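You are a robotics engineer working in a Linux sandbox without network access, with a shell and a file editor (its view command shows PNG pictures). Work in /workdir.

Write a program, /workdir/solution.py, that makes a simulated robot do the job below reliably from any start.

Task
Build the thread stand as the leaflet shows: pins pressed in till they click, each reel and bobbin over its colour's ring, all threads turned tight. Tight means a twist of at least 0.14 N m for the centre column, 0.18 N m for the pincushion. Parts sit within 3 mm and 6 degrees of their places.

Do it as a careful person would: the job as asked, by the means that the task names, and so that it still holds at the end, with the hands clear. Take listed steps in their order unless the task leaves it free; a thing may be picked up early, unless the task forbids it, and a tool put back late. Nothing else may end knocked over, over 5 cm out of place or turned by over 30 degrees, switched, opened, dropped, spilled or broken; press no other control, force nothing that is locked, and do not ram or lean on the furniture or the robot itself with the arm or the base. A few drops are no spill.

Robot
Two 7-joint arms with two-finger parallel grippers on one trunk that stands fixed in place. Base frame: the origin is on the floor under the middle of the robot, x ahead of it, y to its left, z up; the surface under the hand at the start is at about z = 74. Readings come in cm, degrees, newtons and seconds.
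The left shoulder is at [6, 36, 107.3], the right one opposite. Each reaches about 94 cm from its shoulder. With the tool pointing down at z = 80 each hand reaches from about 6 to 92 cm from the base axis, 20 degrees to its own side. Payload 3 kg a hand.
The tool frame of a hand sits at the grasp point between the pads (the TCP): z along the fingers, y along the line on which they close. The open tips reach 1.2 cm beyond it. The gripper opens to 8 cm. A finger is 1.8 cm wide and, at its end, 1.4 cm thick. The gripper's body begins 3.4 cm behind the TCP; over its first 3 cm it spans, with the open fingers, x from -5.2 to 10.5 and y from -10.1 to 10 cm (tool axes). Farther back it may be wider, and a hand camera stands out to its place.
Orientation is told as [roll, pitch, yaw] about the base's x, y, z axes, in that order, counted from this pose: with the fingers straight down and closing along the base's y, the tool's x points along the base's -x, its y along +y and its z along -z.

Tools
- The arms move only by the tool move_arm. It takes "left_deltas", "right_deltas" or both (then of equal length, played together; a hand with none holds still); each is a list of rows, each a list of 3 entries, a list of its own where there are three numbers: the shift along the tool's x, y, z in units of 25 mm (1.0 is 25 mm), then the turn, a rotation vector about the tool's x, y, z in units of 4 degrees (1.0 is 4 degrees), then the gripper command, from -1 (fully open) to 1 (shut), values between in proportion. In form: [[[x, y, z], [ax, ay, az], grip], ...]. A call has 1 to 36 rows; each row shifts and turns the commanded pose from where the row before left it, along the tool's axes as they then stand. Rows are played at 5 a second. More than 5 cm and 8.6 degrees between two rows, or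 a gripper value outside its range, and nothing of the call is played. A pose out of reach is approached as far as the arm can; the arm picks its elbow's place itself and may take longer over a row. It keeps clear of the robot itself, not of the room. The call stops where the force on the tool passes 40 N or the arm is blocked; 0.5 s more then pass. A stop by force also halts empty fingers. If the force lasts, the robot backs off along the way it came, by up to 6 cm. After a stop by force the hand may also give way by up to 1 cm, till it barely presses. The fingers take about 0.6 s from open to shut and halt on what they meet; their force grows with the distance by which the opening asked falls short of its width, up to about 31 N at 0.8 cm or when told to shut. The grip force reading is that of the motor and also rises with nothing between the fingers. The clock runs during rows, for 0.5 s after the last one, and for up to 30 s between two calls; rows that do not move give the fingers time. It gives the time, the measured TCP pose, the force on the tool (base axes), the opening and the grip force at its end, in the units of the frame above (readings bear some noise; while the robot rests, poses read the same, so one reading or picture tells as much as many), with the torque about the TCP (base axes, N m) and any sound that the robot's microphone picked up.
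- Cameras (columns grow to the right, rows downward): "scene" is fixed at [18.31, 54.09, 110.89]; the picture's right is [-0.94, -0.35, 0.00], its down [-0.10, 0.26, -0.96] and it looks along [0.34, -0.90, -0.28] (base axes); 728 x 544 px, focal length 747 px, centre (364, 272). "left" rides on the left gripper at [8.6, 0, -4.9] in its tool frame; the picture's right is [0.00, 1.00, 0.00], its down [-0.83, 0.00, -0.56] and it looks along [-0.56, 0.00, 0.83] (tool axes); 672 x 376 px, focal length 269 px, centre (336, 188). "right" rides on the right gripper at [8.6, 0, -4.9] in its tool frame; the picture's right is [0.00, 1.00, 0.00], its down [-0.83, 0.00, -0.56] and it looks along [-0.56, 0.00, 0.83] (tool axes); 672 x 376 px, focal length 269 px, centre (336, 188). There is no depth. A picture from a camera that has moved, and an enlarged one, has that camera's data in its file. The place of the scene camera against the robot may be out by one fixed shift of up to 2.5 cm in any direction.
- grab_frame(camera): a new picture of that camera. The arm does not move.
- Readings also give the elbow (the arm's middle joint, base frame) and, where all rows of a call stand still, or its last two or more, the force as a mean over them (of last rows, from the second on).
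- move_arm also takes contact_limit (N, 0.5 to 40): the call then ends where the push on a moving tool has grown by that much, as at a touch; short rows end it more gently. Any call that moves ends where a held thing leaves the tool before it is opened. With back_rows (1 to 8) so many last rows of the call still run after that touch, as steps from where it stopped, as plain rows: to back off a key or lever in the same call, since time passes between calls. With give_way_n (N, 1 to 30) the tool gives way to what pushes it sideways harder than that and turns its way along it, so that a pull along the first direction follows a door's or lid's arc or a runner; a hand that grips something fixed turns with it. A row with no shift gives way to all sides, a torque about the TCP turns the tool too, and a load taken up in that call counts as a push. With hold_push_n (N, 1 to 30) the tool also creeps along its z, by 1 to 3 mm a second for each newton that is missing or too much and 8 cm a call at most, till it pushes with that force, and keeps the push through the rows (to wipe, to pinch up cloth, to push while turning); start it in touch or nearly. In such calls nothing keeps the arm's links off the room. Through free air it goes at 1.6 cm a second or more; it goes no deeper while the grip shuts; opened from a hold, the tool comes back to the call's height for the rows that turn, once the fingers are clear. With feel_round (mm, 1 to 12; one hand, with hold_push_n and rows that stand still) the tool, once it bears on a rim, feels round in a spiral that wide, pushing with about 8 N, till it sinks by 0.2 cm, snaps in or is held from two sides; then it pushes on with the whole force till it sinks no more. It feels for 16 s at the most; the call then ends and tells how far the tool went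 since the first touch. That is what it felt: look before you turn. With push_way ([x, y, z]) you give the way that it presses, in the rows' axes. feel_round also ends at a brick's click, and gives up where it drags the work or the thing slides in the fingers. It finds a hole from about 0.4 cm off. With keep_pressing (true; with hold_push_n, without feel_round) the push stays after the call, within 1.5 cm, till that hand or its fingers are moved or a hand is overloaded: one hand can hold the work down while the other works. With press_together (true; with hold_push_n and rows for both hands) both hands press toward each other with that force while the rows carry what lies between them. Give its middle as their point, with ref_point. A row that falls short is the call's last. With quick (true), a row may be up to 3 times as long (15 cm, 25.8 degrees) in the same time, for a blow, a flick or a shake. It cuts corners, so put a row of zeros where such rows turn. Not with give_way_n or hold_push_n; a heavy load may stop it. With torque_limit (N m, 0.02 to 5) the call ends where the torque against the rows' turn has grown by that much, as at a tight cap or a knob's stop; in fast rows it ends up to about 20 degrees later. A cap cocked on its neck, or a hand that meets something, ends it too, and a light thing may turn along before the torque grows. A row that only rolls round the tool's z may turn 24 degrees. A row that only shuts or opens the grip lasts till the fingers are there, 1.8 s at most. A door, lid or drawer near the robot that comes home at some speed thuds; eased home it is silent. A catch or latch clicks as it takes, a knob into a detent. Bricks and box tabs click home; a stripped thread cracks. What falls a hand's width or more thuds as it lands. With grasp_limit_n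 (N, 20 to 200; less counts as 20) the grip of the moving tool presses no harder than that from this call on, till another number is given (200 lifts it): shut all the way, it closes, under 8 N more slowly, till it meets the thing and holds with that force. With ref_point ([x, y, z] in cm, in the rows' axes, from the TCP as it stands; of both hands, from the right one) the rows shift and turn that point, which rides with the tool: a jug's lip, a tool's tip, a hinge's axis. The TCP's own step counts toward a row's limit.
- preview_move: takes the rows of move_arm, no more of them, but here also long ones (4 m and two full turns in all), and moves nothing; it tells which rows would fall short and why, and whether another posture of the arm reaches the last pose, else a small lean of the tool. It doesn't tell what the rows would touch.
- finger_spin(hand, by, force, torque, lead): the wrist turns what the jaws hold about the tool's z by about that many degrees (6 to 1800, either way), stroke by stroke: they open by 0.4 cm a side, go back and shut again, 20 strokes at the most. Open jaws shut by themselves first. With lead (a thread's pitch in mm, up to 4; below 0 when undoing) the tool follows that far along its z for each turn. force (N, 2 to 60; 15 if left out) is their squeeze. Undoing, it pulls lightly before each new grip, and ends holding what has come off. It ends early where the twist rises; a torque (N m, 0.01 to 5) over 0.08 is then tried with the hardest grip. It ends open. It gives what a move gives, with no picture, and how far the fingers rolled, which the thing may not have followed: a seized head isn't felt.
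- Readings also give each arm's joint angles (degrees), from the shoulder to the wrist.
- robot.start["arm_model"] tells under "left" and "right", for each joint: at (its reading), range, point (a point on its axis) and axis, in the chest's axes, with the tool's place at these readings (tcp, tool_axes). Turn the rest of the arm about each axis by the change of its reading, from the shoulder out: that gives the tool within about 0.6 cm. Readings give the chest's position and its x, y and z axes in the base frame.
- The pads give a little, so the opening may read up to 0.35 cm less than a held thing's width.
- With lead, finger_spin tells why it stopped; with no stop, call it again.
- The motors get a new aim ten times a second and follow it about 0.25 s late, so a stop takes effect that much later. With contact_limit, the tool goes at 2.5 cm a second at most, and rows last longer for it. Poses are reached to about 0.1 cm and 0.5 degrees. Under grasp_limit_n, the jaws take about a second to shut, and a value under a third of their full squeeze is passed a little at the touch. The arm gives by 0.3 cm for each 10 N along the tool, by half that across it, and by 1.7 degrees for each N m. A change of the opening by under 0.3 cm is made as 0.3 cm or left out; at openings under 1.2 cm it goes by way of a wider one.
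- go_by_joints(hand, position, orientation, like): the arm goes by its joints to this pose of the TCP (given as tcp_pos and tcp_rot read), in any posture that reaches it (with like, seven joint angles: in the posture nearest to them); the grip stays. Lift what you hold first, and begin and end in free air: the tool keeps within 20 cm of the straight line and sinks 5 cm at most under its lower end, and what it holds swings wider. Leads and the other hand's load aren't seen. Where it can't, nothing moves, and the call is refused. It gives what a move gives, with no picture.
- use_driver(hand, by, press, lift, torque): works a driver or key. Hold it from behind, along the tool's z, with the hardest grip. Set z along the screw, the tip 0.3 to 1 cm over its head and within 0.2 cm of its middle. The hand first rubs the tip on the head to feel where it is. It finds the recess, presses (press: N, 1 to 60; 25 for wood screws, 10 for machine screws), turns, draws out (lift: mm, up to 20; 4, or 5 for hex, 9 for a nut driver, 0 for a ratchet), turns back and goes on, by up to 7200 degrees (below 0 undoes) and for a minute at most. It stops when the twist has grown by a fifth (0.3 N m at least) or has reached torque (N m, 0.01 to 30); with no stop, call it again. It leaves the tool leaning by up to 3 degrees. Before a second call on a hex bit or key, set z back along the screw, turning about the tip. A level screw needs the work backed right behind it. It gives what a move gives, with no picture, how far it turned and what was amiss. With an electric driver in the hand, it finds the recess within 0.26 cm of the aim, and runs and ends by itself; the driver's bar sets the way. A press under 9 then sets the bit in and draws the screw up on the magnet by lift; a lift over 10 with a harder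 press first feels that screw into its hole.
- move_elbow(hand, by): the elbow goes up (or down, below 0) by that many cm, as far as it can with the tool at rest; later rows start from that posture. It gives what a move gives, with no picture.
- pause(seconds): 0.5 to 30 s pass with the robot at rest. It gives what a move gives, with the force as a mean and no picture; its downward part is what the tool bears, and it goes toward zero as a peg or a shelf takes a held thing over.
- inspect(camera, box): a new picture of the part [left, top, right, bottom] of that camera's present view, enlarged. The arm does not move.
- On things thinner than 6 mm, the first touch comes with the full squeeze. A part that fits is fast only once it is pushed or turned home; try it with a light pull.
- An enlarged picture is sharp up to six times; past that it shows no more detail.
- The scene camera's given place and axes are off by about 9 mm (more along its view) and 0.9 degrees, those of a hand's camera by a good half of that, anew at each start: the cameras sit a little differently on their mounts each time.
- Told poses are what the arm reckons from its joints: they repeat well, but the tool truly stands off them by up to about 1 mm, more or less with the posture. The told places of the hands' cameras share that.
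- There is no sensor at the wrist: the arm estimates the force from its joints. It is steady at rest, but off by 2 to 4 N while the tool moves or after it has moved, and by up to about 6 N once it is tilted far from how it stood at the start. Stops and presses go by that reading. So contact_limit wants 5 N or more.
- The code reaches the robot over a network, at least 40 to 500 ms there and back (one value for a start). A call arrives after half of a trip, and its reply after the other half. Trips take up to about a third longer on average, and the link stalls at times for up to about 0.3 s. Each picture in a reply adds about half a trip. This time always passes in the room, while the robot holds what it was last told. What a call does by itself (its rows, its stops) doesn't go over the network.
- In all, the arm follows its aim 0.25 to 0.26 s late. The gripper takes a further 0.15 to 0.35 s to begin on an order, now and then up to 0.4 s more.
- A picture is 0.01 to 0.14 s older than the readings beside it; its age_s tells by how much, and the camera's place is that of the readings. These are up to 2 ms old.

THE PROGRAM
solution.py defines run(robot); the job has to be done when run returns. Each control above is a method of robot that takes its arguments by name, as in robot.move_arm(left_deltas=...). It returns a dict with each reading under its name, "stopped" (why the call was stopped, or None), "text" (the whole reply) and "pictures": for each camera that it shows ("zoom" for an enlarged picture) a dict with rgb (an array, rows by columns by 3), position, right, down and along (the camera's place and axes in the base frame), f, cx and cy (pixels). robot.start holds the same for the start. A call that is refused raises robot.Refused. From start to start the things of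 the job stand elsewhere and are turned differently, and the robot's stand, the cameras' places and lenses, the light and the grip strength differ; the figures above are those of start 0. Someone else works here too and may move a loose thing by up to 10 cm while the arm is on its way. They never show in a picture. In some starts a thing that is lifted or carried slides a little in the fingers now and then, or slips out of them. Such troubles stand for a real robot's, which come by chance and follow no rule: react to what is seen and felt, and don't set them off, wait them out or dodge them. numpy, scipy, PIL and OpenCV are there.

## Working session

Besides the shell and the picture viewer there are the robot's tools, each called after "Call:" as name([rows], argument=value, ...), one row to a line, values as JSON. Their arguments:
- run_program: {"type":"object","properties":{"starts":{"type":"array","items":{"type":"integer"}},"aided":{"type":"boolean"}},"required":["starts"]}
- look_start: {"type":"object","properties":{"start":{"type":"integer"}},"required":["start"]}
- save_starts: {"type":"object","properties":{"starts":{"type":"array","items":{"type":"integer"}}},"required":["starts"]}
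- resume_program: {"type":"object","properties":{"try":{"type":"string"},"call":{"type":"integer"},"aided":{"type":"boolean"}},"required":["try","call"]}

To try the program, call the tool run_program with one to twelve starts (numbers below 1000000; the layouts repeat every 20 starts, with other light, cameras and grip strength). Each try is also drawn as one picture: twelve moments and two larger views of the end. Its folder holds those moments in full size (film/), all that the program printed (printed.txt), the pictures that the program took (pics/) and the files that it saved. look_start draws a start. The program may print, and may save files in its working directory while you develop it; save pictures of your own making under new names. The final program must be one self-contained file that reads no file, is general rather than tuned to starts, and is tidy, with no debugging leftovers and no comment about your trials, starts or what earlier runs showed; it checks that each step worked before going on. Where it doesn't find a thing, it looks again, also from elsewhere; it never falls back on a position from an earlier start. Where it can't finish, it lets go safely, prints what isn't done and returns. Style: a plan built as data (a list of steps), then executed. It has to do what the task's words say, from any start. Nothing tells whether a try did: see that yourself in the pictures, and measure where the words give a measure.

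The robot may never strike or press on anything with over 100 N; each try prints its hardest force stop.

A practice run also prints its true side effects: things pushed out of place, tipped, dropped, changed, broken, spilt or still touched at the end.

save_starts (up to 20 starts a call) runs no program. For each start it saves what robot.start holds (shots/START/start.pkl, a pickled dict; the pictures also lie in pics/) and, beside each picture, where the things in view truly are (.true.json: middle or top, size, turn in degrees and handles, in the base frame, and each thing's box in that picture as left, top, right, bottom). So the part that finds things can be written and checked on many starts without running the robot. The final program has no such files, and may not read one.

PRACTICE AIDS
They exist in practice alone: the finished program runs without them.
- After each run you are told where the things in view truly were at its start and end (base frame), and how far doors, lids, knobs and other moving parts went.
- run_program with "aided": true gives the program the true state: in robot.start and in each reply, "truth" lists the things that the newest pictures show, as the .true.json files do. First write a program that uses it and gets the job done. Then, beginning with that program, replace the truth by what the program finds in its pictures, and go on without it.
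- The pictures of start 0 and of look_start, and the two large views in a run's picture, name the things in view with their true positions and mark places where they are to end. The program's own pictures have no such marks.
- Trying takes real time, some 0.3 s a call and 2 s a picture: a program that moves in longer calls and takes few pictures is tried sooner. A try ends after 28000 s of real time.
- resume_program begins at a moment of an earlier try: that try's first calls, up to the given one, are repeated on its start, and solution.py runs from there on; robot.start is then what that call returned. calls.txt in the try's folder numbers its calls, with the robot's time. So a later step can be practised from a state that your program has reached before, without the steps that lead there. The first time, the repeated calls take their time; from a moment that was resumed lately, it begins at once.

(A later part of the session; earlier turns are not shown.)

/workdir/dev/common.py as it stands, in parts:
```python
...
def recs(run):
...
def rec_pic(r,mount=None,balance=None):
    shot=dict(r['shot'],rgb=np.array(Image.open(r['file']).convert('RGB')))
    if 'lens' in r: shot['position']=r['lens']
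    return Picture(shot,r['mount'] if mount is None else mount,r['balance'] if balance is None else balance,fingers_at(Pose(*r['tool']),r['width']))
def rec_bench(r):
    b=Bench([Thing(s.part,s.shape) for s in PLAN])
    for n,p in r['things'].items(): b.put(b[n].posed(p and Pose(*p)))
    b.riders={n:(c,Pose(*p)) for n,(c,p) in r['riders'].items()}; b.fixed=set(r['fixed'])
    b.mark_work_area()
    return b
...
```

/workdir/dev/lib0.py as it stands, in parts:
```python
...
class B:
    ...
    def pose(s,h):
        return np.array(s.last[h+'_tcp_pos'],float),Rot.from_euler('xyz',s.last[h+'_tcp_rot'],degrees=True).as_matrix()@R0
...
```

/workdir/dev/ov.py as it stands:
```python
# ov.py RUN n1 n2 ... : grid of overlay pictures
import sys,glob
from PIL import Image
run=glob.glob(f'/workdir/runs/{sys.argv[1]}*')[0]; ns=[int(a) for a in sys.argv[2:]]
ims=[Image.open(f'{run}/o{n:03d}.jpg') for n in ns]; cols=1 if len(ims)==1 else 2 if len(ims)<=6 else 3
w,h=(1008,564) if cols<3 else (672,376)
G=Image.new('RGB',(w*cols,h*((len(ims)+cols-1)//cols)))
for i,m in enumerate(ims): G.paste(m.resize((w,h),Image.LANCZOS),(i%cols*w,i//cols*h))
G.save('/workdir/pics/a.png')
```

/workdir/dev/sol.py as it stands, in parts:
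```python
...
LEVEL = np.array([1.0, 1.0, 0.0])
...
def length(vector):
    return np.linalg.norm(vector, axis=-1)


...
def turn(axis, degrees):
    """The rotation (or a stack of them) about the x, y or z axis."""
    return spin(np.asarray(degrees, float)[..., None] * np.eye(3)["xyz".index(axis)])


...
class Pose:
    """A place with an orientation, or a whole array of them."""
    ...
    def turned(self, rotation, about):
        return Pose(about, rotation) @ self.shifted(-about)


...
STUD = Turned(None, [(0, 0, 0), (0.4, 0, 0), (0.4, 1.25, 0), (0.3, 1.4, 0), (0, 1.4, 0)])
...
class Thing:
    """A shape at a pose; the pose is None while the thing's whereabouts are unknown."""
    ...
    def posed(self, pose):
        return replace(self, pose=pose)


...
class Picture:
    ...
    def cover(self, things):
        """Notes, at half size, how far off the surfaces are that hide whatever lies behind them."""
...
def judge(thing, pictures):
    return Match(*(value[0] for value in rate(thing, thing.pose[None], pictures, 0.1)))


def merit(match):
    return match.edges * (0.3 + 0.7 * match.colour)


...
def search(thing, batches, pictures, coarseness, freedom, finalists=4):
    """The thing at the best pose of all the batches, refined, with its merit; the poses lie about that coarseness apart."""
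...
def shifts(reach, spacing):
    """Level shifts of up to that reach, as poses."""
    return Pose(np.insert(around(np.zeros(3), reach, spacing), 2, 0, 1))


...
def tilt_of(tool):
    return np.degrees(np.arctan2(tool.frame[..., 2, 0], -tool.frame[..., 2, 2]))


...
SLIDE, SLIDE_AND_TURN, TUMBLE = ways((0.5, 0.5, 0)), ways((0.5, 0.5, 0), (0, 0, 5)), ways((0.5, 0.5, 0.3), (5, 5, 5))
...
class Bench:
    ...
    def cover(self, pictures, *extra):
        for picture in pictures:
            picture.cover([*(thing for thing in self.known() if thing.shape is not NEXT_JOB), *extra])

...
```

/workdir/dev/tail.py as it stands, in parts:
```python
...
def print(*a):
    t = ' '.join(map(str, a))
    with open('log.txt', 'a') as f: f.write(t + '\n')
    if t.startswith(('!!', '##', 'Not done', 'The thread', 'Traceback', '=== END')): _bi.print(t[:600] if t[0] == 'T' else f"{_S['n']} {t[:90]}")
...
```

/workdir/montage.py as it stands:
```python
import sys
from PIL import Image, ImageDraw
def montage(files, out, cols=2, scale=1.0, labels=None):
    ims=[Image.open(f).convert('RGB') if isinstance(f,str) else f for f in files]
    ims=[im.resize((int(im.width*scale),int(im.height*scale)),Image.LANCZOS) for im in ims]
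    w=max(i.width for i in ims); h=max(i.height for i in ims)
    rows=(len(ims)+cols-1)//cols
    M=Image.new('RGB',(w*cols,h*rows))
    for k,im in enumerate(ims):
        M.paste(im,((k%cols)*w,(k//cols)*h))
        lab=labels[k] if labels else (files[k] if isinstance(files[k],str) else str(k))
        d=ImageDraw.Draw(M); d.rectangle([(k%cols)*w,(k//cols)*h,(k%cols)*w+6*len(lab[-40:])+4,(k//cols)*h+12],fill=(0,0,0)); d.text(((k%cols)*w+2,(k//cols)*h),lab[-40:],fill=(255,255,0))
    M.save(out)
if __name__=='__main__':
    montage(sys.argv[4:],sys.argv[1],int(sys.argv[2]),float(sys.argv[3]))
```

```bash
cd /workdir; python dev/ov.py 039_start3 208 211 213 215; sed -n 298,315p runs/039_start3/log.txt | cut -c1-200;  grep -n -B5 -A2 "lies otherwise" runs/039_start8/log.txt | cut -c1-200 | head -50
```

```text
  214 t628 r move_a14  [52.94 -59.76 80.17] [10.4 -11.6 8.8] F[0 -3 0] w4.42 J[-36 25 8 131 30 24 -66] 
  215 picture pick/new
   refit centre column True [58.60 -58.54 75.58] ax[-0.98 -0.19 0.00] [0.65 1.00 1.00] 
   track_stand True [66.12 -29.03 74.01] 160.3 [0.61 0.54] [0.58 0.71] [0.53 0.53] 
  216 t630 r move_a3  [52.94 -59.76 80.18] [10.4 -11.6 8.8] F[0 -3 0] w4.42 J[-36 25 8 131 30 24 -66] 
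  217 t632 r move_a9 {'contact_limit': 10} [52.97 -59.79 76.34] [10.4 -11.6 8.8] F[2 -1 -1] w4.42 J[-37 31 9 129 32 20 -69] 
  218 t634 r move_a3  [52.97 -59.79 76.33] [10.4 -11.6 8.8] F[1 -1 -1] w2.28 J[-37 31 9 129 32 20 -69] 
   pick centre column held [-5.49 0.00 1.93] ax[0.98 -0.00 -0.20] (6s)
  219 t641 r move_a24  [48.70 -51.63 82.52] [-0.2 65.3 -10.7] F[-0 -3 -3] w2.28 J[-11 48 -8 92 -3 106 -8] 
  220 t643 r move_a14 {'contact_limit': 7} [48.66 -51.62 81.47] [-0.3 65.2 -10.8] F[-0 -3 -2] w2.28 J[-11 49 -7 91 -2 105 -8] stopped in row 8 (right hand): touch
  221 t645 r move_a3  [48.66 -51.61 81.47] [-0.3 65.2 -10.7] F[-0 -3 -2] w4.39 J[-11 49 -7 91 -2 105 -8] heard: thud, thud
  222 t647 r move_a10  [48.72 -51.57 97.35] [-0.3 65.2 -10.8] F[0 -2 -5] w4.39 J[-10 33 -8 92 -4 120 -9] 
  223 t649 r move_a3  [48.72 -51.57 97.35] [-0.3 65.2 -10.8] F[0 -2 -5] w0.00 J[-10 33 -8 92 -4 120 -9] 
  224 t653 r move_a16  [49.14 -51.49 92.92] [-0.2 20.2 -54.9] F[-0 -1 -0] w0.00 J[-9 6 -14 131 13 61 23] 
  225 picture look_at/looks_round
  226 t657 r move_a16  [48.95 -51.83 92.89] [0.0 20.3 15.2] F[1 -0 -2] w0.00 J[-7 6 -10 132 -11 60 -25] 
  227 picture look_at/looks_round
  228 t661 r move_a16  [48.67 -55.31 92.54] [0.2 10.0 80.2] F[-1 -2 -2] w0.00 J[-11 -0 -12 144 -17 36 -89] 
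325-## rock centre colum right tilt 35 slant 55 lean 13
326-  241 t791 r move_a23  [51.16 -45.32 79.77] [0.2 35.1 94.2] F[-2 -2 -0] w4.41 J[12 21 -17 140 -65 32 -38] 
327-  242 picture pick/new
328-   refit centre column True [50.98 -42.68 75.58] ax[0.07 -1.00 0.00] [0.73 1.00 0.94] 
329-   track_stand True [65.31 -24.77 74.02] -89.9  
330:!! the centre column lies otherwise than the grip was planned for
331-## rock centre colum right tilt 35 slant 55 lean 13
332-  243 t800 r move_a31  [51.43 -48.51 79.86] [0.2 34.9 -85.7] F[2 0 -1] w4.41 J[-9 27 -15 128 47 56 25] 
333-  244 picture pick/new
334-   refit centre column True [51.59 -51.11 75.58] ax[-0.07 1.00 0.00] [0.83 1.00 0.97] 
335-   track_stand True [65.31 -24.77 74.02] -89.9  
336:!! the centre column lies otherwise than the grip was planned for
337-## rock centre colum right tilt 35 slant 55 lean 13
338-  245 t809 r move_a31  [51.15 -45.33 79.81] [-0.3 35.2 94.1] F[-2 -2 0] w4.41 J[12 21 -17 140 -66 32 -37] 
339-  246 picture pick/new
340-   refit centre column True [50.99 -42.69 75.58] ax[0.07 -1.00 0.00] [0.74 1.00 0.94] 
341-   track_stand True [65.31 -24.77 74.02] -89.9  
342:!! the centre column lies otherwise than the grip was planned for
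343-## rock centre colum right tilt -25 slant 65 lean 13
344-  247 t815 r move_a15  [51.45 -48.54 79.77] [-0.3 -25.0 94.4] F[1 -1 0] w4.41 J[-55 27 33 134 14 35 -130] 
```

View /workdir/pics/a.png

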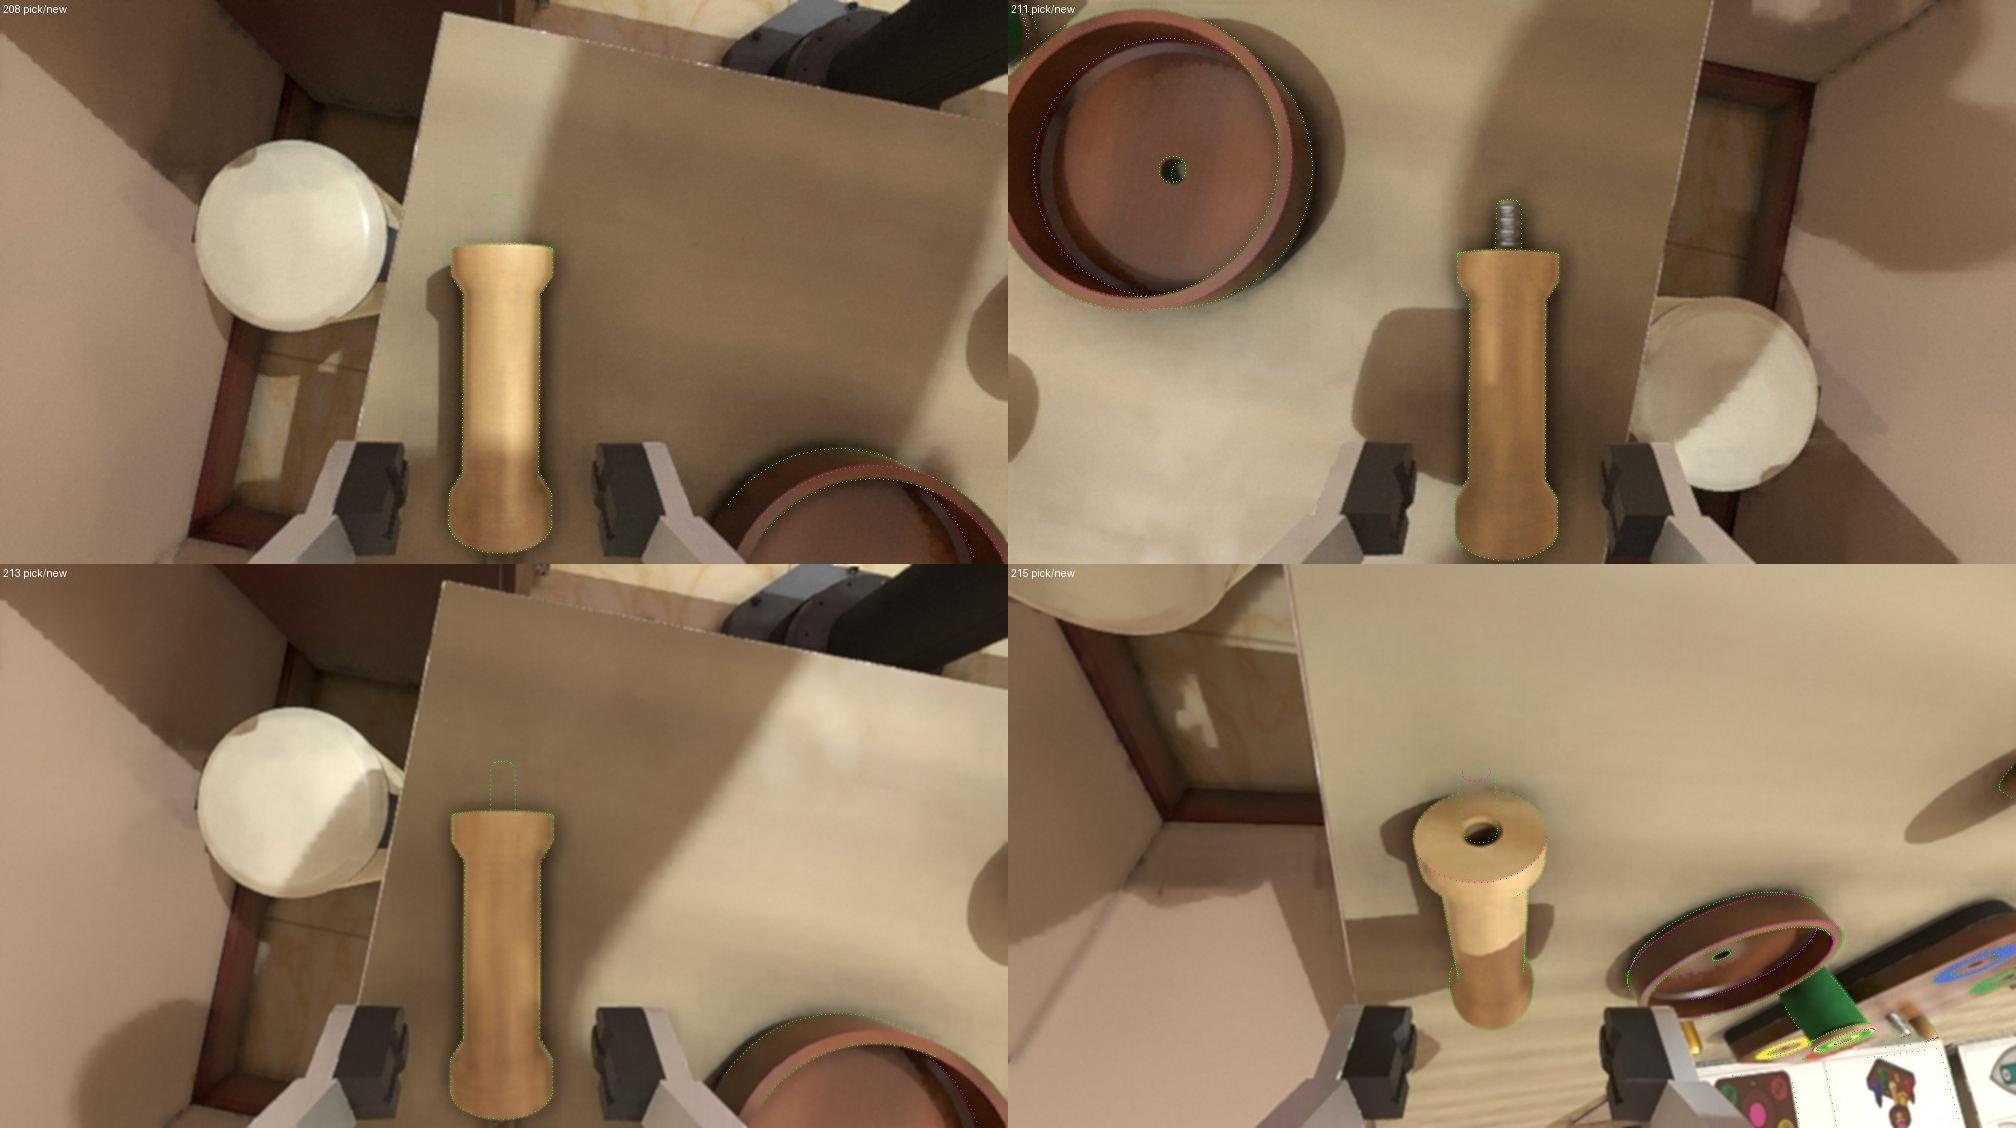

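```bash
cd /workdir/dev; cat common.py; ls t*.py | tail -30; cat t77.py
```

```text
import sys,time,pickle,glob,os; sys.path.insert(0,'/workdir/dev'); sys.path.insert(0,'/workdir')
from sol import *
from PIL import Image, ImageDraw
from montage import montage
def overlay(pic,things,scale=1,spacing=0.12,color=(0,255,0),mask=False):
    rgb=np.float32(pic.raw)
    if mask:
        near=np.min(list(pic.layers.values()),0).repeat(2,0).repeat(2,1)[:pic.size[1],:pic.size[0]]; rgb[np.isfinite(near)]*=0.6
    im=Image.fromarray(np.clip(rgb,0,255).astype(np.uint8)).resize(tuple(int(v*scale) for v in pic.size),Image.LANCZOS); d=ImageDraw.Draw(im)
    for t in things:
        if t is None or t.pose is None or not hasattr(t.shape,'marks'): continue
        m=t.shape.marks(t.pose,pic.eye,spacing); W=t.pose.at(m.points)
        px,dep=pic.project(W); ok=pic.shows(W,t.name)
        for (u,v),w,o in zip((px+0.5)*scale,m.weights,ok):
            if o: d.point([u,v],fill=color if w>0.9 else (255,0,255))
    return im
SH={'centre column':COLUMN,'reel pin':PIN,'thimble':THIMBLE,'button dish':DISH,'pincushion':CUSHION}
for h in RINGS: SH[h+' reel']=reel_shape(h); SH[h+' bobbin']=bobbin_shape(h)
def truth_thing(t):
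    n=t['name']; c=np.array(t['centre'],float); sh=SH.get(n)
    if sh is None: return None
    fr=turn('z',t['yaw'])@turn('y',t['tilt'])
    o=c-fr@sh.middle
    if t['tilt']==0 and abs(o[2]-74)<0.15: o[2]=74
    return Thing(n,sh,Pose(o,fr))
def load(f):
    D=pickle.load(open(f,'rb')); w=8 if '009_' in f else 0
    D['pics']=[(k,Picture(s,np.zeros(6),(1,1,1),fingers_at(Pose(*tp),w))) for k,s,tp in D['shots']]
    return D
def loadcal(f):
    D=load(f); mount,bal=pickle.load(open(f.replace('data.pkl','cal.pkl'),'rb'))
    for k,p in D['pics']: p.remount(mount); p.rebalance(bal)
    D['W']={n:Pose(o,fr) for n,o,fr in pickle.load(open(f.replace('data.pkl','world.pkl'),'rb'))}
    D['P']=lambda *ks:[p for k,p in D['pics'] if k in ks]
    return D
def crop(p,things,c,r=48,scale=3):
    u,v=p.project(c)[0]; return overlay(p,things,scale,0.25).crop(tuple(int(scale*x) for x in (u-r,v-r,u+r,v+r)))

def plan_view(b,marks=(),title='',k=6):
    im=Image.new('RGB',(90*k,70*k),'white'); d=ImageDraw.Draw(im)
    xy=lambda p:((25-p[1])*k,(97-p[0])*k)
    for t in b.known():
        for p in t.skin:
            g=int(np.clip((p[2]-74)*20,0,255)); d.point(xy(p),fill=(g,100,255-g))
    for p in marks:
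        u,v=xy(p); d.ellipse([u-3,v-3,u+3,v+3],outline='red')
    d.text((3,3),title,fill='black'); return im
def grid(ims,cols,path):
    w=max(i.width for i in ims); h=max(i.height for i in ims); rows=(len(ims)+cols-1)//cols
    G=Image.new('RGB',(w*cols,h*rows),'gray')
    for n,i in enumerate(ims): G.paste(i,(n%cols*w,n//cols*h))
    G.save(path)

def recs(run):
    import json
    run=glob.glob(f'/workdir/runs/{run}*')[0]; out={}
    for r in pickle.load(open(run+'/recs.pkl','rb')):
        r['dir']=run; out[r['n']]=r
    files={}
    for j in glob.glob(run+'/pics/*.json'):
        if 'true' in j: continue
        d=json.load(open(j)); files[(tuple(d['position']),round(d['f'],1),d.get('age_s'))]=j[:-5]+'.png'
    for r in out.values():
        s=r['shot']; r['file']=files.get((tuple(s['position']),round(s['f'],1),s.get('age_s')))
    return out
def rec_pic(r,mount=None,balance=None):
    shot=dict(r['shot'],rgb=np.array(Image.open(r['file']).convert('RGB')))
    if 'lens' in r: shot['position']=r['lens']
    return Picture(shot,r['mount'] if mount is None else mount,r['balance'] if balance is None else balance,fingers_at(Pose(*r['tool']),r['width']))
def rec_bench(r):
    b=Bench([Thing(s.part,s.shape) for s in PLAN])
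    for n,p in r['things'].items(): b.put(b[n].posed(p and Pose(*p)))
    b.riders={n:(c,Pose(*p)) for n,(c,p) in r['riders'].items()}; b.fixed=set(r['fixed'])
    b.mark_work_area()
    return b
def rec_load(r,b): return r['load'] and b[r['load'][0]].posed(Pose(*r['load'][1]))
t47.py
t48.py
t49.py
t5.py
t50.py
t51.py
t52.py
t53.py
t54.py
t55.py
t56.py
t57.py
t6.py
t60.py
t61.py
t62.py
t63.py
t7.py
t70.py
t71.py
t72.py
t73.py
t74.py
t75.py
t76.py
t77.py
t8.py
t9.py
tail.py
touch.py
# false alarms of the base check in pick pictures
from common import *
for run in [d.split('/')[-2] for d in sorted(glob.glob('/workdir/runs/0[23][1578]_*/recs.pkl'))][int(sys.argv[1])::2]:
    RR=recs(run); n=0; out=[]
    for k,r in RR.items():
        if not r['tag'].startswith('pick') or not r['file']: continue
        b=rec_bench(r); p=rec_pic(r); b.cover([p]); n+=1
        if not b.copy().track_stand(p): out.append((k,np.round(judge(b['base'],[p]),2).tolist()))
    print(run,n,out,flush=True)
```

```bash
cd /workdir; cat src/20_vision.py
```

```text
# ---------------------------------------------------------------- pictures

# Colour: middle and half width of its hues, and the range of its saturation.
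PAINT = {"red": (4, 11, 0.42, 1), "yellow": (48, 9, 0.52, 1), "green": (118, 42, 0.24, 1),
         "blue": (230, 25, 0.22, 1), "pink": (334, 18, 0.33, 1), "brass": (38, 7, 0.70, 1),
         "wood": (34, 8, 0.36, 0.70), "walnut": (19, 8, 0.40, 0.85), "grey": (0, 180, 0, 0.27)}
TABLE_TINT = np.array([1.13, 1.0, 0.76])

# How well a pose matches the pictures, in its edges and in its colours, and how much of it they show.
# Edges count in full only where ENOUGH of them are shown.
Match = namedtuple("Match", "edges colour shown")
ENOUGH = 0.7


class Picture:
    """One picture with its camera, corrected by the mount's error (a shift and a turn in camera axes)."""

    def __init__(self, shot, mount, balance, fingers):
        self.raw, self.fingers = np.asarray(shot["rgb"], np.uint8), fingers
        self.size = np.array(self.raw.shape[1::-1])
        axes = np.column_stack([shot["right"], shot["down"], shot["along"]])
        self.told = Pose(shot["position"], Rotation.from_matrix(axes).as_matrix())
        self.focal, self.centre = shot["f"], np.array([shot["cx"], shot["cy"]]) - 0.5
        self.remount(mount)
        self.rebalance(balance)
        self.cover([])

    def remount(self, mount):
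        camera = self.told @ Pose(mount[:3], spin(mount[3:]))
        self.eye, self.axes = camera.origin, camera.frame

    def rebalance(self, balance):
        self.rgb, self.cache = cv2.GaussianBlur(self.raw * np.float32(balance), (0, 0), 0.7), {}

    def project(self, points):
        local = (points - self.eye) @ self.axes
        return self.centre + self.focal * local[..., :2] / np.maximum(local[..., 2:], 0.5), local[..., 2]

    def cover(self, things):
        """Notes, at half size, how far off the surfaces are that hide whatever lies behind them."""
        self.layers, self.nearest = {None: np.full(self.size[::-1] // 2 + 1, np.inf, np.float32)}, {}
        for thing in [*things, self.fingers]:
            pixels, depths = self.project(thing.skin)
            widths = thing.shape.spacing * self.focal / np.maximum(depths, 2)
            near = (depths > 2) & (np.abs(pixels - self.size / 2) < self.size / 2 + widths[:, None] / 2).all(1)
            if near.any():
                layer = self.layers[None].copy()
                columns, rows = (np.clip(pixels[near], 0, self.size) / 2).astype(int).T
                np.minimum.at(layer, (rows, columns), depths[near] + thing.shape.spacing)
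                width = int(np.percentile(widths[near], 90) / 4) * 2 + 3
                self.layers[thing.name] = cv2.erode(layer, np.ones((width, width), np.uint8))

    def cells(self, pixels, depths, name):
        """The flat indices of these pixels, and whether a point of the named thing can be seen there."""
        if name not in self.nearest:
            nearest = np.min([layer for key, layer in self.layers.items() if key != name], 0)
            self.nearest = {name: nearest.repeat(2, 0).repeat(2, 1)[:self.size[1], :self.size[0]].ravel()}
        across, down = pixels[..., 0], pixels[..., 1]
        inside = (across > 2) & (down > 2) & (across < self.size[0] - 3) & (down < self.size[1] - 3) & (depths > 1)
        index = ((down + 0.5).astype(np.int32) * int(self.size[0]) + (across + 0.5).astype(np.int32)) * inside
        return index, inside & (depths < self.nearest[name][index])

    def shows(self, points, name):
        return self.cells(*self.project(points), name)[1]

    def likeness(self, colour):
        """How much each pixel looks like the colour, from 0 to 1."""
        if colour not in self.cache:
            hue, saturation, value = cv2.split(cv2.cvtColor(self.rgb / 255, cv2.COLOR_RGB2HSV))
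            middle, width, low, high = PAINT[colour]
            self.cache[colour] = np.float16(ramp(np.abs(wrapped(hue - middle)), width + 6, width) * ramp(value, 0.03, 0.08)
                                            * ramp(saturation, low - 0.12, low) * ramp(saturation, high + 0.12, high)).ravel()
        return self.cache[colour]

    def grain(self, blur):
        """The direction of the edge at each pixel as a doubled angle; its length tells how clear the edge is."""
        level = round(2 * np.log2(max(blur, 0.7)))
        if level not in self.cache:
            sigma = 2 ** (level / 2)
            red, green, blue = cv2.split(np.log(cv2.GaussianBlur(self.rgb, (0, 0), 0.5 * sigma) + 20))
            channels = cv2.merge([(red + green + blue) / 3, 2 * (red - green), 1.5 * (green - blue)])
            across, down = (cv2.Scharr(channels, -1, *order, scale=1 / 32) for order in ((1, 0), (0, 1)))
            xx, yy, xy = (cv2.GaussianBlur(dot(a, b), (0, 0), 0.8 * sigma)
                          for a, b in ((across, across), (down, down), (across, down)))
            energy = xx + yy + 4 * np.median(xx + yy) + (0.012 / sigma) ** 2
            self.cache[level] = np.float16([(yy - xx) / energy, -2 * xy / energy]).reshape(2, -1)
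        return self.cache[level]

    def nearest_edges(self, pixels, normals, reach):
        """For each pixel, the offset along its normal to the strongest edge within reach, and how clear that is."""
        offsets = np.arange(-np.ceil(reach) - 1.5, np.ceil(reach) + 1.6, 0.5)
        places = pixels[:, None] + normals[:, None] * offsets[:, None]
        tangents = (normals[:, ::-1] * [1, -1])[:, None]
        profile = np.mean([[map_coordinates(channel, (places + side * tangents).T[::-1], order=1, mode="nearest")
                            for channel in cv2.split(self.rgb)] for side in (-1, 0, 1)], 0).T
        strength, offsets = length(profile[:, 4:] - profile[:, :-4]), offsets[3:-3]
        left, peak, right = strength[:, :-2], strength[:, 1:-1], strength[:, 2:]
        worth = peak * ((peak >= left) & (peak > right)) / (1 + (offsets / reach) ** 2)
        best = np.arange(len(pixels)), worth.argmax(1)
        shift = 0.25 * (left[best] - right[best]) / np.minimum(left[best] - 2 * peak[best] + right[best], -1e-6)
        return offsets[best[1]] + np.clip(shift, -0.5, 0.5), ramp(worth[best], 2, 12)


def rate(thing, poses, pictures, coarseness, most=400):
    """The Match of the thing at each pose, using at most so many of its edge points."""
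    shape, sums = thing.shape, np.zeros((4, len(poses)))
    centres = poses.at(shape.middle)
    for picture in pictures:
        pixels, depths = picture.project(centres)
        margin = picture.focal * shape.size / np.maximum(depths[:, None], 1)
        near = np.flatnonzero((depths > 3) & ((pixels > -margin) & (pixels < picture.size + margin)).all(1))
        if len(near):
            cosine, sine = np.float32(picture.grain(0.35 * coarseness * picture.focal / np.median(depths[near])))
        for first in range(0, len(near), 200000 // most):
            chunk = near[first:first + 200000 // most]
            for members, frames, marks in shape.grouped_marks(poses[chunk], picture.eye):
                rows, some = chunk[members], slice(None, None, len(marks.points) // most + 1)
                into = np.float32(frames.swapaxes(1, 2) @ picture.axes)
                start = np.float32((poses.origin[rows] - picture.eye) @ picture.axes)[:, None]
                local = np.float32(np.vstack([marks.spots, marks.points[some]])) @ into + start
                flat = local[..., :2] / np.maximum(local[..., 2:], 0.5)
                index, seen = picture.cells(np.float32(picture.centre) + picture.focal * flat, local[..., 2], thing.name)
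                count = len(marks.spots)
                for spot, colour in enumerate(marks.colours):
                    sums[0, rows] += picture.likeness(colour)[index[:, spot]] * seen[:, spot] / count
                    sums[1, rows] += seen[:, spot] / count
                index, seen, tangents = index[:, count:], seen[:, count:], np.float32(marks.tangents[some]) @ into
                dx, dy = np.moveaxis(tangents[..., :2] - flat[:, count:] * tangents[..., 2:], -1, 0)
                agree = ((dx * dx - dy * dy) * cosine[index] + 2 * dx * dy * sine[index]) / (dx * dx + dy * dy + 1e-6)
                weights = marks.weights[some] / marks.weights[some].sum()
                sums[2, rows] += (agree * seen) @ weights
                sums[3, rows] += seen @ weights
    if shape is PIN:
        sums[:2, standing(poses)] = 0  # Upright steel mirrors the table, so its colour tells nothing.
    if shape is CUSHION:
        sums[:2, poses.axis[:, 2] < -0.95] = 0  # On its head, it has its cloth in the shade.
    if shape is DISH:
        sums[0] = 0.5 * (sums[0] + sums[1])  # Its varnish may mirror a lamp.
    return Match(sums[2] / np.maximum(sums[3], min(ENOUGH * len(pictures) ** 0.7, 2)), (sums[0] + 0.05) / (sums[1] + 0.05), sums[3])


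def judge(thing, pictures):
    return Match(*(value[0] for value in rate(thing, thing.pose[None], pictures, 0.1)))


def merit(match):
    return match.edges * (0.3 + 0.7 * match.colour)


def edge_misses(thing, picture, reach):
    """Pairs the thing's edges with those in the picture; gives a function that measures the misses at any pose."""
    scale = picture.focal / max(length(thing.centre - picture.eye), 4)
    marks = thing.shape.marks(thing.pose, picture.eye, np.clip(4 / scale, 0.08, 0.3))
    seen = picture.shows(thing.pose.at(marks.points), thing.name)
    points = marks.points[seen]
    pixels = picture.project(thing.pose.at(points))[0]
    tangents = picture.project(thing.pose.at(points + 0.01 * marks.tangents[seen]))[0] - pixels
    normals, reach = unit(tangents[:, ::-1] * [1, -1]), max(1.5, reach * scale)
    offsets, clear = picture.nearest_edges(pixels, normals, reach)
    goals, weights = pixels + normals * offsets[:, None], np.sqrt(clear * marks.weights[seen])

    def misses(pose):
        miss = dot(picture.project(pose.at(points))[0] - goals, normals) / max(0.5, 0.3 * reach)
        return weights * np.sign(miss) * np.sqrt(np.log1p(miss * miss))

    return misses


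def ways(along, about=(0, 0, 0)):
    """The motions, along and about the room's axes, that a fit may make; each is as large as is to be expected."""
    rows = np.diag(np.concatenate([along, about]).astype(float))
    return rows[rows.any(1)]


def nudge(thing, motion):
    """The pose that shifts the thing, and turns it about its centre, by this motion."""
    return Pose(thing.centre + motion[:3], spin(motion[3:])) @ Pose(-thing.centre)


def fit(thing, pictures, freedom, reaches=(0.25, 0.12, 0.06), riders=()):
    """The thing, moved in the ways of its freedom till its edges and its riders' lie on those in the pictures."""
    amounts = np.zeros(len(freedom))
    for reach in reaches:
        motion = nudge(thing, amounts @ freedom)
        pairs = [(member.pose, edge_misses(member.posed(motion @ member.pose), picture, reach))
                 for member in (thing, *riders) for picture in pictures]

        def all_misses(trial):
            moved = nudge(thing, trial @ freedom)
            return np.concatenate([trial] + [misses(moved @ pose) for pose, misses in pairs])

        amounts = least_squares(all_misses, amounts, max_nfev=12).x
    return thing.posed(nudge(thing, amounts @ freedom) @ thing.pose)


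def climb(thing, poses, pictures, coarseness, freedom):
    """The poses after a few steps each, in the ways of the freedom, towards a better match."""
    def stepped(motions):
        return poses.turned(spin(motions[..., 3:]), poses.at(thing.shape.middle)).shifted(motions[..., :3])

    for size in (0.7, 0.5, 0.3):
        steps = freedom * size * coarseness / freedom[:, :3].max()
        merits = np.array([merit(rate(thing, stepped(step), pictures, (0.4 + size) * coarseness, 100))
                           for step in (0 * steps[0], *steps, *-steps)])
        ahead, behind = np.split(merits[1:] - merits[0], 2)
        amounts = (ahead - behind) / np.maximum(-2 * (ahead + behind), np.abs(ahead - behind) + 0.01)
        poses = stepped(amounts.T @ steps)
    return poses


def search(thing, batches, pictures, coarseness, freedom, finalists=4):
    """The thing at the best pose of all the batches, refined, with its merit; the poses lie about that coarseness apart."""
    def best_of(poses, keep, blur, most):
        if len(poses) <= keep:
            return poses
        return poses[np.argsort(-merit(rate(thing, poses, pictures, blur * coarseness, most)))[:keep]]

    poses = joined(best_of(batch, 1500, 1.5, 12) for batch in batches)
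    poses = best_of(best_of(poses, 3000, 1.3, 30), 200, 1, 100)
    if not len(poses):
        return thing, 0.0
    if len(freedom) > 4:
        poses, coarseness = climb(thing, poses, pictures, coarseness, freedom), 0.6 * coarseness
    merits, centres = merit(rate(thing, poses, pictures, coarseness)), poses.at(thing.shape.middle)
    results = [(thing, 0.0)]
    while len(results) <= finalists and merits.max() > max(0.1, 0.5 * max(score for _, score in results)):
        best = merits.argmax()
        rough = thing.posed(poses[best])
        showing = [picture for picture in pictures if picture.shows(rough.skin, thing.name).any()]
        found = fit(rough, showing, freedom, (coarseness, 0.5 * coarseness, 0.2 * coarseness, 0.05))
        results.append((found, merit(judge(found, pictures))))
        alike = np.einsum("nij,ij->n", poses.frame, poses.frame[best]) > 2.6
        merits[alike & (length(centres - centres[best]) < max(2.5 * coarseness, 0.7))] = 0
    return max(results, key=lambda result: result[1])


def resting(shape, places, frames, floor):
    """Poses with each frame, and the shape's middle over each place, that rest on a floor of this height."""
    frames = np.reshape(frames, (-1, 3, 3))
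    offsets = -(frames @ shape.middle)
    offsets[:, 2] = floor - (shape.skin @ frames[:, 2].T).min(0)
    origins = np.column_stack([places, np.zeros(len(places))])[:, None] + offsets
    return Pose(origins.reshape(-1, 3), np.tile(frames, (len(places), 1, 1)))


def around(centre, reach, spacing):
    places = lattice(*[spread(-reach, reach, spacing)] * 2)
    return centre[:2] + places[length(places) <= reach]


def shifts(reach, spacing):
    """Level shifts of up to that reach, as poses."""
    return Pose(np.insert(around(np.zeros(3), reach, spacing), 2, 0, 1))


def calibrate(base, pictures):
    """The mount error of the camera that took these pictures of the base, and the base where it truly is."""
    rings = [(*place, DECK) for place in RINGS.values()]
    freedom = ways((2, 2, 0.02), (0, 0, 20))
    sightings = []
    for picture in pictures:
        poses = [resting(BASE, around(base.centre, 3.5, 0.4), base.pose.frame @ turn("z", [-4, 0, 4]), TABLE + rise)
                 for rise in (-1.4, -0.7, 0, 0.7, 1.4)]
        seen, score = search(base, poses, [picture], 0.5, ways((0.5, 0.5, 0.5), (0, 0, 5)), finalists=2)
        if score > 0.3:
            sightings.append((picture, picture.project(seen.pose.at(rings))[0]))
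    if len(sightings) < 3:
        raise Trouble("too few pictures show the base's rings")

    def apply(trial):
        for picture in pictures:
            picture.remount(0.5 * trial[:6])
        return nudge(base, trial[6:] @ freedom) @ base.pose

    def ring_misses(trial):
        centres = apply(trial).at(rings)
        return np.concatenate([trial] + [(picture.project(centres)[0] - pixels).ravel() for picture, pixels in sightings])

    values = least_squares(ring_misses, np.zeros(10), loss="soft_l1").x
    for reach in (0.25, 0.12, 0.06):
        moved = base.posed(apply(values))
        pairs = [edge_misses(moved, picture, reach) for picture, _ in sightings]

        def all_misses(trial):
            pose = apply(trial)
            return np.concatenate([trial] + [0.5 * misses(pose) for misses in pairs])

        values = least_squares(all_misses, values, max_nfev=20).x
    return 0.5 * values[:6], base.posed(apply(values))


def colour_balance(base, pictures):
    """The gains for red, green and blue that take the camera's cast out of the table round the base."""
    points = np.vstack([circle(radius, TABLE, 60) for radius in (13, 15, 17)]) + base.centre * LEVEL
    samples = []
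    for picture in pictures:
        index, seen = picture.cells(*picture.project(points), "table")
        samples.append(picture.raw.reshape(-1, 3)[index[seen]] + 1.0)
    samples = np.vstack(samples)
    return np.clip(TABLE_TINT / np.median(samples / samples[:, 1:2], 0), 0.85, 1.18)
```

```bash
cd /workdir/dev; cat > t78.py <<'EOF'
# stud scores at either end of the lying column in pick pictures
from common import *
def scores(col,pics,z=8.8):
    other=col.posed(col.pose@Pose((0,0,8.5),turn('x',180)))
    return [judge(Thing(col.name,STUD,o.pose@Pose((0,0,z))),pics) for o in (col,other)], [merit(judge(o,pics)) for o in (col,other)]
for run in [d.split('/')[-2] for d in sorted(glob.glob('/workdir/runs/0[23][15789]_*/recs.pkl'))][int(sys.argv[1])::2]:
    RR=recs(run)
    for k,r in RR.items():
        p=r['things']['centre column']
        if not r['file'] or p is None or abs(p[1][2,2])>0.5: continue
        b=rec_bench(r); col=b['centre column']
        if not r['tag'].startswith('pick') or length((Pose(*r['tool']).origin-col.centre)*LEVEL)>5: continue
        pic=rec_pic(r); b.cover([pic])
        found,score=search(col,[shifts(1,0.25)@col.pose.turned(turn('z',a),col.centre) for a in (-6,-3,0,3,6)],[pic],0.3,SLIDE_AND_TURN,2)
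        (h,t),m=scores(found,[pic])
        print(run,k,f'tilt {tilt_of(Pose(*r["tool"])):.0f} here {h.edges:.2f} s{h.shown:.2f} there {t.edges:.2f} s{t.shown:.2f} merits {m[0]:.2f} {m[1]:.2f}','FLIP' if t.edges>max(h.edges+0.1,0.15) else '',flush=True)
EOF
export OMP_NUM_THREADS=1 OPENBLAS_NUM_THREADS=1; (python t78.py 0 > /tmp/a0 2>&1 &  python t78.py 1 > /tmp/a1 2>&1; wait); sort /tmp/a0 /tmp/a1
```

```text
025_start56 38 tilt 45 here -0.01 s0.55 there 0.00 s1.00 merits 0.92 0.84 
025_start57 35 tilt 45 here 0.08 s0.60 there -0.07 s1.00 merits 0.96 0.83 
025_start58 36 tilt 45 here -0.00 s0.49 there -0.00 s1.00 merits -0.00 0.00 
025_start58 51 tilt -25 here 0.76 s1.00 there 0.04 s1.00 merits 0.81 0.71 
025_start59 37 tilt 0 here 0.66 s1.00 there 0.13 s1.00 merits 0.86 0.73 
025_start59 47 tilt -25 here 0.79 s1.00 there 0.17 s1.00 merits 0.72 0.70 
025_start60 38 tilt -12 here 0.74 s1.00 there 0.22 s1.00 merits 0.77 0.65 
025_start60 58 tilt -25 here 0.80 s1.00 there 0.17 s1.00 merits 0.79 0.63 
025_start61 34 tilt 45 here -0.03 s0.55 there 0.01 s1.00 merits 0.78 0.68 
031_start62 37 tilt 45 here 0.05 s0.60 there -0.00 s1.00 merits 0.86 0.73 
031_start63 37 tilt 45 here 0.00 s0.00 there -0.01 s1.00 merits 0.09 0.08 
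031_start63 51 tilt 45 here 0.00 s0.00 there -0.02 s1.00 merits 0.94 0.81 
031_start64 47 tilt 0 here 0.02 s1.00 there 0.03 s1.00 merits 0.75 0.63 
031_start64 55 tilt 45 here 0.01 s0.31 there 0.02 s1.00 merits 0.89 0.73 
031_start66 38 tilt 0 here 0.33 s1.00 there 0.02 s1.00 merits 0.60 0.55 
031_start66 48 tilt -25 here 0.74 s1.00 there 0.19 s1.00 merits 0.66 0.60 
031_start66 67 tilt -25 here 0.76 s1.00 there -0.01 s1.00 merits 0.72 0.60 
031_start79 39 tilt 0 here 0.64 s1.00 there 0.01 s1.00 merits 0.82 0.71 
031_start79 48 tilt -25 here 0.77 s1.00 there 0.18 s1.00 merits 0.76 0.69 
031_start80 52 tilt 25 here 0.11 s1.00 there 0.02 s1.00 merits 0.76 0.67 
031_start80 61 tilt 45 here 0.12 s0.72 there -0.11 s1.00 merits 0.89 0.80 
037_start65 52 tilt 45 here -0.00 s0.63 there 0.05 s1.00 merits 0.10 0.11 
037_start65 69 tilt 45 here -0.02 s0.55 there 0.01 s1.00 merits 0.93 0.79 
037_start67 38 tilt 45 here -0.08 s0.46 there -0.05 s1.00 merits 0.93 0.78 
037_start68 40 tilt 45 here 0.00 s0.00 there 0.13 s1.00 merits 0.94 0.81 
037_start69 36 tilt -0 here 0.56 s1.00 there -0.01 s1.00 merits 0.64 0.55 
037_start69 45 tilt -25 here 0.70 s1.00 there 0.00 s1.00 merits 0.69 0.55 
037_start70 37 tilt 45 here -0.00 s0.49 there -0.10 s1.00 merits -0.01 -0.03 
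037_start70 51 tilt 45 here -0.03 s0.55 there -0.02 s0.35 merits 0.91 0.89 
037_start71 35 tilt -25 here 0.73 s1.00 there 0.03 s1.00 merits 0.70 0.54 
038_start12 37 tilt 45 here 0.03 s0.60 there -0.02 s1.00 merits 0.83 0.72 
038_start13 37 tilt -25 here 0.78 s1.00 there -0.01 s1.00 merits 0.80 0.68 
038_start13 58 tilt -25 here 0.82 s1.00 there 0.03 s1.00 merits 0.81 0.70 
038_start14 38 tilt -0 here 0.03 s1.00 there 0.07 s1.00 merits 0.84 0.71 
038_start14 58 tilt 0 here 0.12 s1.00 there -0.01 s1.00 merits 0.86 0.71 
038_start14 67 tilt 45 here -0.08 s0.49 there 0.01 s1.00 merits 0.95 0.78 
038_start15 37 tilt 45 here -0.02 s0.55 there -0.03 s1.00 merits 0.89 0.77 
038_start16 38 tilt 45 here 0.00 s0.23 there 0.04 s1.00 merits 0.94 0.83 
038_start16 58 tilt 45 here -0.00 s0.23 there 0.04 s1.00 merits 0.94 0.83 
038_start17 36 tilt 45 here 0.01 s0.39 there 0.02 s1.00 merits 0.93 0.76 
038_start17 40 tilt -25 here 0.76 s1.00 there -0.02 s1.00 merits 0.69 0.59 
038_start17 44 tilt -25 here 0.77 s1.00 there 0.02 s1.00 merits 0.71 0.60 
038_start17 48 tilt 45 here -0.01 s0.43 there 0.03 s1.00 merits 0.93 0.78 
038_start17 54 tilt 0 here 0.14 s1.00 there -0.08 s1.00 merits 0.77 0.64 
038_start17 58 tilt 0 here -0.03 s1.00 there 0.02 s1.00 merits 0.81 0.67 
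038_start17 62 tilt 0 here 0.28 s1.00 there -0.02 s1.00 merits 0.71 0.67 
038_start17 66 tilt -0 here 0.22 s1.00 there 0.05 s1.00 merits 0.70 0.66 
038_start17 70 tilt 0 here 0.04 s1.00 there 0.08 s1.00 merits 0.82 0.67 
039_start3 208 tilt 35 here -0.05 s0.70 there 0.18 s1.00 merits 0.93 0.78 FLIP
039_start3 211 tilt 35 here -0.03 s0.61 there 0.47 s1.00 merits 0.93 0.85 FLIP
039_start3 213 tilt 35 here -0.11 s0.64 there 0.16 s1.00 merits 0.94 0.78 FLIP
039_start3 215 tilt -12 here -0.20 s1.00 there 0.03 s1.00 merits 0.65 0.78 
039_start8 242 tilt 35 here -0.01 s0.58 there 0.15 s1.00 merits 0.90 0.73 FLIP
039_start8 244 tilt 35 here -0.07 s0.61 there 0.66 s1.00 merits 0.92 0.83 FLIP
039_start8 246 tilt 35 here -0.03 s0.58 there 0.15 s1.00 merits 0.91 0.74 FLIP
039_start8 248 tilt -25 here -0.01 s1.00 there 0.06 s1.00 merits 0.62 0.75 
039_start8 268 tilt 0 here 0.09 s1.00 there -0.19 s1.00 merits 0.81 0.66 
```

```bash
cd /workdir/dev; cat > t79.py <<'EOF'
# stud scores at either end of the lying column in the survey pictures
from common import *
def scores(col,pics,z=8.8):
    other=col.posed(col.pose@Pose((0,0,8.5),turn('x',180)))
    return [judge(Thing(col.name,STUD,o.pose@Pose((0,0,z))),pics) for o in (col,other)], [merit(judge(o,pics)) for o in (col,other)]
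for run in [d.split('/')[-2] for d in sorted(glob.glob('/workdir/runs/0[23][1578]_*/recs.pkl'))][int(sys.argv[1])::2]:
    RR=recs(run)
    ks=sorted(RR); first=next(k for k in ks if RR[k]['things']['centre column'] is not None); r=RR[first]
    b=rec_bench(r); col=b['centre column']
    right=next(RR[k] for k in ks[::-1] if RR[k]['side']=='right')
    pics=[rec_pic(RR[k],right['mount'],right['balance']) for k in ks if k<first and RR[k]['file']]
    b.cover(pics)
    out=[]
    for z in (8.8,):
        (h,t),m=scores(col,pics,z)
        out.append(f'here {h.edges:.2f} s{h.shown:.2f} there {t.edges:.2f} s{t.shown:.2f} merits {m[0]:.2f} {m[1]:.2f}')
    print(run,len(pics),*out,flush=True)
EOF
export OMP_NUM_THREADS=1 OPENBLAS_NUM_THREADS=1; (python t79.py 0 > /tmp/a0 2>&1 &  python t79.py 1 > /tmp/a1 2>&1; wait); sort /tmp/a0 /tmp/a1
```

```text
  return Match(sums[2] / np.maximum(sums[3], min(ENOUGH * len(pictures) ** 0.7, 2)), (sums[0] + 0.05) / (sums[1] + 0.05), sums[3])
/workdir/dev/sol.py:514: RuntimeWarning: invalid value encountered in divide
025_start56 11 here 0.48 s4.33 there -0.22 s2.00 merits 0.70 0.63
025_start57 11 here 0.38 s5.00 there -0.03 s7.40 merits 0.75 0.62
025_start58 11 here 0.27 s4.49 there -0.09 s5.54 merits 0.70 0.57
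025_start59 11 here 0.14 s6.57 there -0.04 s7.63 merits 0.73 0.62
025_start60 11 here 0.20 s6.29 there -0.00 s4.45 merits 0.74 0.68
025_start61 11 here 0.40 s4.00 there 0.07 s2.83 merits 0.68 0.60
031_start62 11 here 0.21 s6.00 there 0.07 s4.49 merits 0.65 0.60
031_start63 11 here 0.31 s4.00 there 0.08 s2.00 merits 0.71 0.64
031_start64 11 here 0.22 s6.96 there 0.05 s4.00 merits 0.65 0.61
031_start66 11 here 0.21 s4.00 there 0.01 s5.00 merits 0.58 0.47
031_start79 11 here 0.14 s6.52 there -0.07 s7.20 merits 0.76 0.63
031_start80 11 here 0.20 s5.77 there -0.03 s3.09 merits 0.70 0.68
035_start79 0 here nan s0.00 there nan s0.00 merits nan nan
037_start65 11 here 0.36 s5.64 there 0.04 s8.19 merits 0.78 0.64
037_start67 11 here 0.37 s6.91 there 0.05 s4.00 merits 0.70 0.67
037_start68 11 here 0.46 s5.00 there 0.01 s3.69 merits 0.71 0.66
037_start69 11 here 0.26 s7.00 there 0.03 s7.00 merits 0.67 0.59
037_start70 11 here 0.18 s5.00 there -0.04 s4.00 merits 0.70 0.67
037_start71 11 here 0.30 s6.00 there -0.07 s6.67 merits 0.69 0.57
038_start12 11 here 0.39 s4.43 there -0.13 s2.00 merits 0.65 0.58
038_start13 11 here 0.16 s4.79 there -0.04 s5.28 merits 0.75 0.66
038_start14 11 here 0.22 s4.18 there 0.04 s5.07 merits 0.67 0.56
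038_start15 11 here 0.25 s5.24 there 0.02 s5.00 merits 0.66 0.58
038_start16 11 here 0.44 s4.25 there -0.13 s2.00 merits 0.71 0.66
038_start17 11 here 0.28 s5.00 there 0.00 s7.52 merits 0.69 0.58
```

```bash
cd /workdir; grep -n "##\|!!" runs/039_start8/log.txt | cut -c1-120 | sed -n 12,40p;  grep -n "##\|!!" runs/039_start3/log.txt | cut -c1-120 | sed -n 12,40p
```

```text
296:## toppled blue bobbin off 0.23 lean 90
297:## rock blue bobbin right tilt -25 slant 65 lean 37
324:## rocked blue bobbin off 0.03 lean 0
325:## rock centre colum right tilt 35 slant 55 lean 13
330:!! the centre column lies otherwise than the grip was planned for
331:## rock centre colum right tilt 35 slant 55 lean 13
336:!! the centre column lies otherwise than the grip was planned for
337:## rock centre colum right tilt 35 slant 55 lean 13
342:!! the centre column lies otherwise than the grip was planned for
343:## rock centre colum right tilt -25 slant 65 lean 13
369:## rocked centre colum off 11.49 lean 90
396:## relayed centre colum off 1.02 lean 90
423:## toppled red reel off 3.23 lean 90
424:## rock red reel right tilt -25 slant 65 lean 24
451:## rocked red reel off 1.19 lean 0
452:## no topple yellow bobbin
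277:## rocked blue bobbin off 0.26 lean 0
278:## rock centre colum right tilt 35 slant 55 lean 13
283:!! the centre column lies otherwise than the grip was planned for
284:## rock centre colum right tilt 35 slant 55 lean 13
290:!! the centre column lies otherwise than the grip was planned for
291:## rock centre colum right tilt 35 slant 55 lean 13
296:!! the centre column lies otherwise than the grip was planned for
297:## rock centre colum right tilt -12 slant 78 lean 13
350:!! the centre column is nowhere in sight
392:!! the centre column is nowhere in sight
447:## toppled red reel off 3.64 lean 90
448:## rock red reel right tilt 35 slant 55 lean 24
474:## rocked red reel off 0.52 lean 0
475:## no topple yellow bobbin
```

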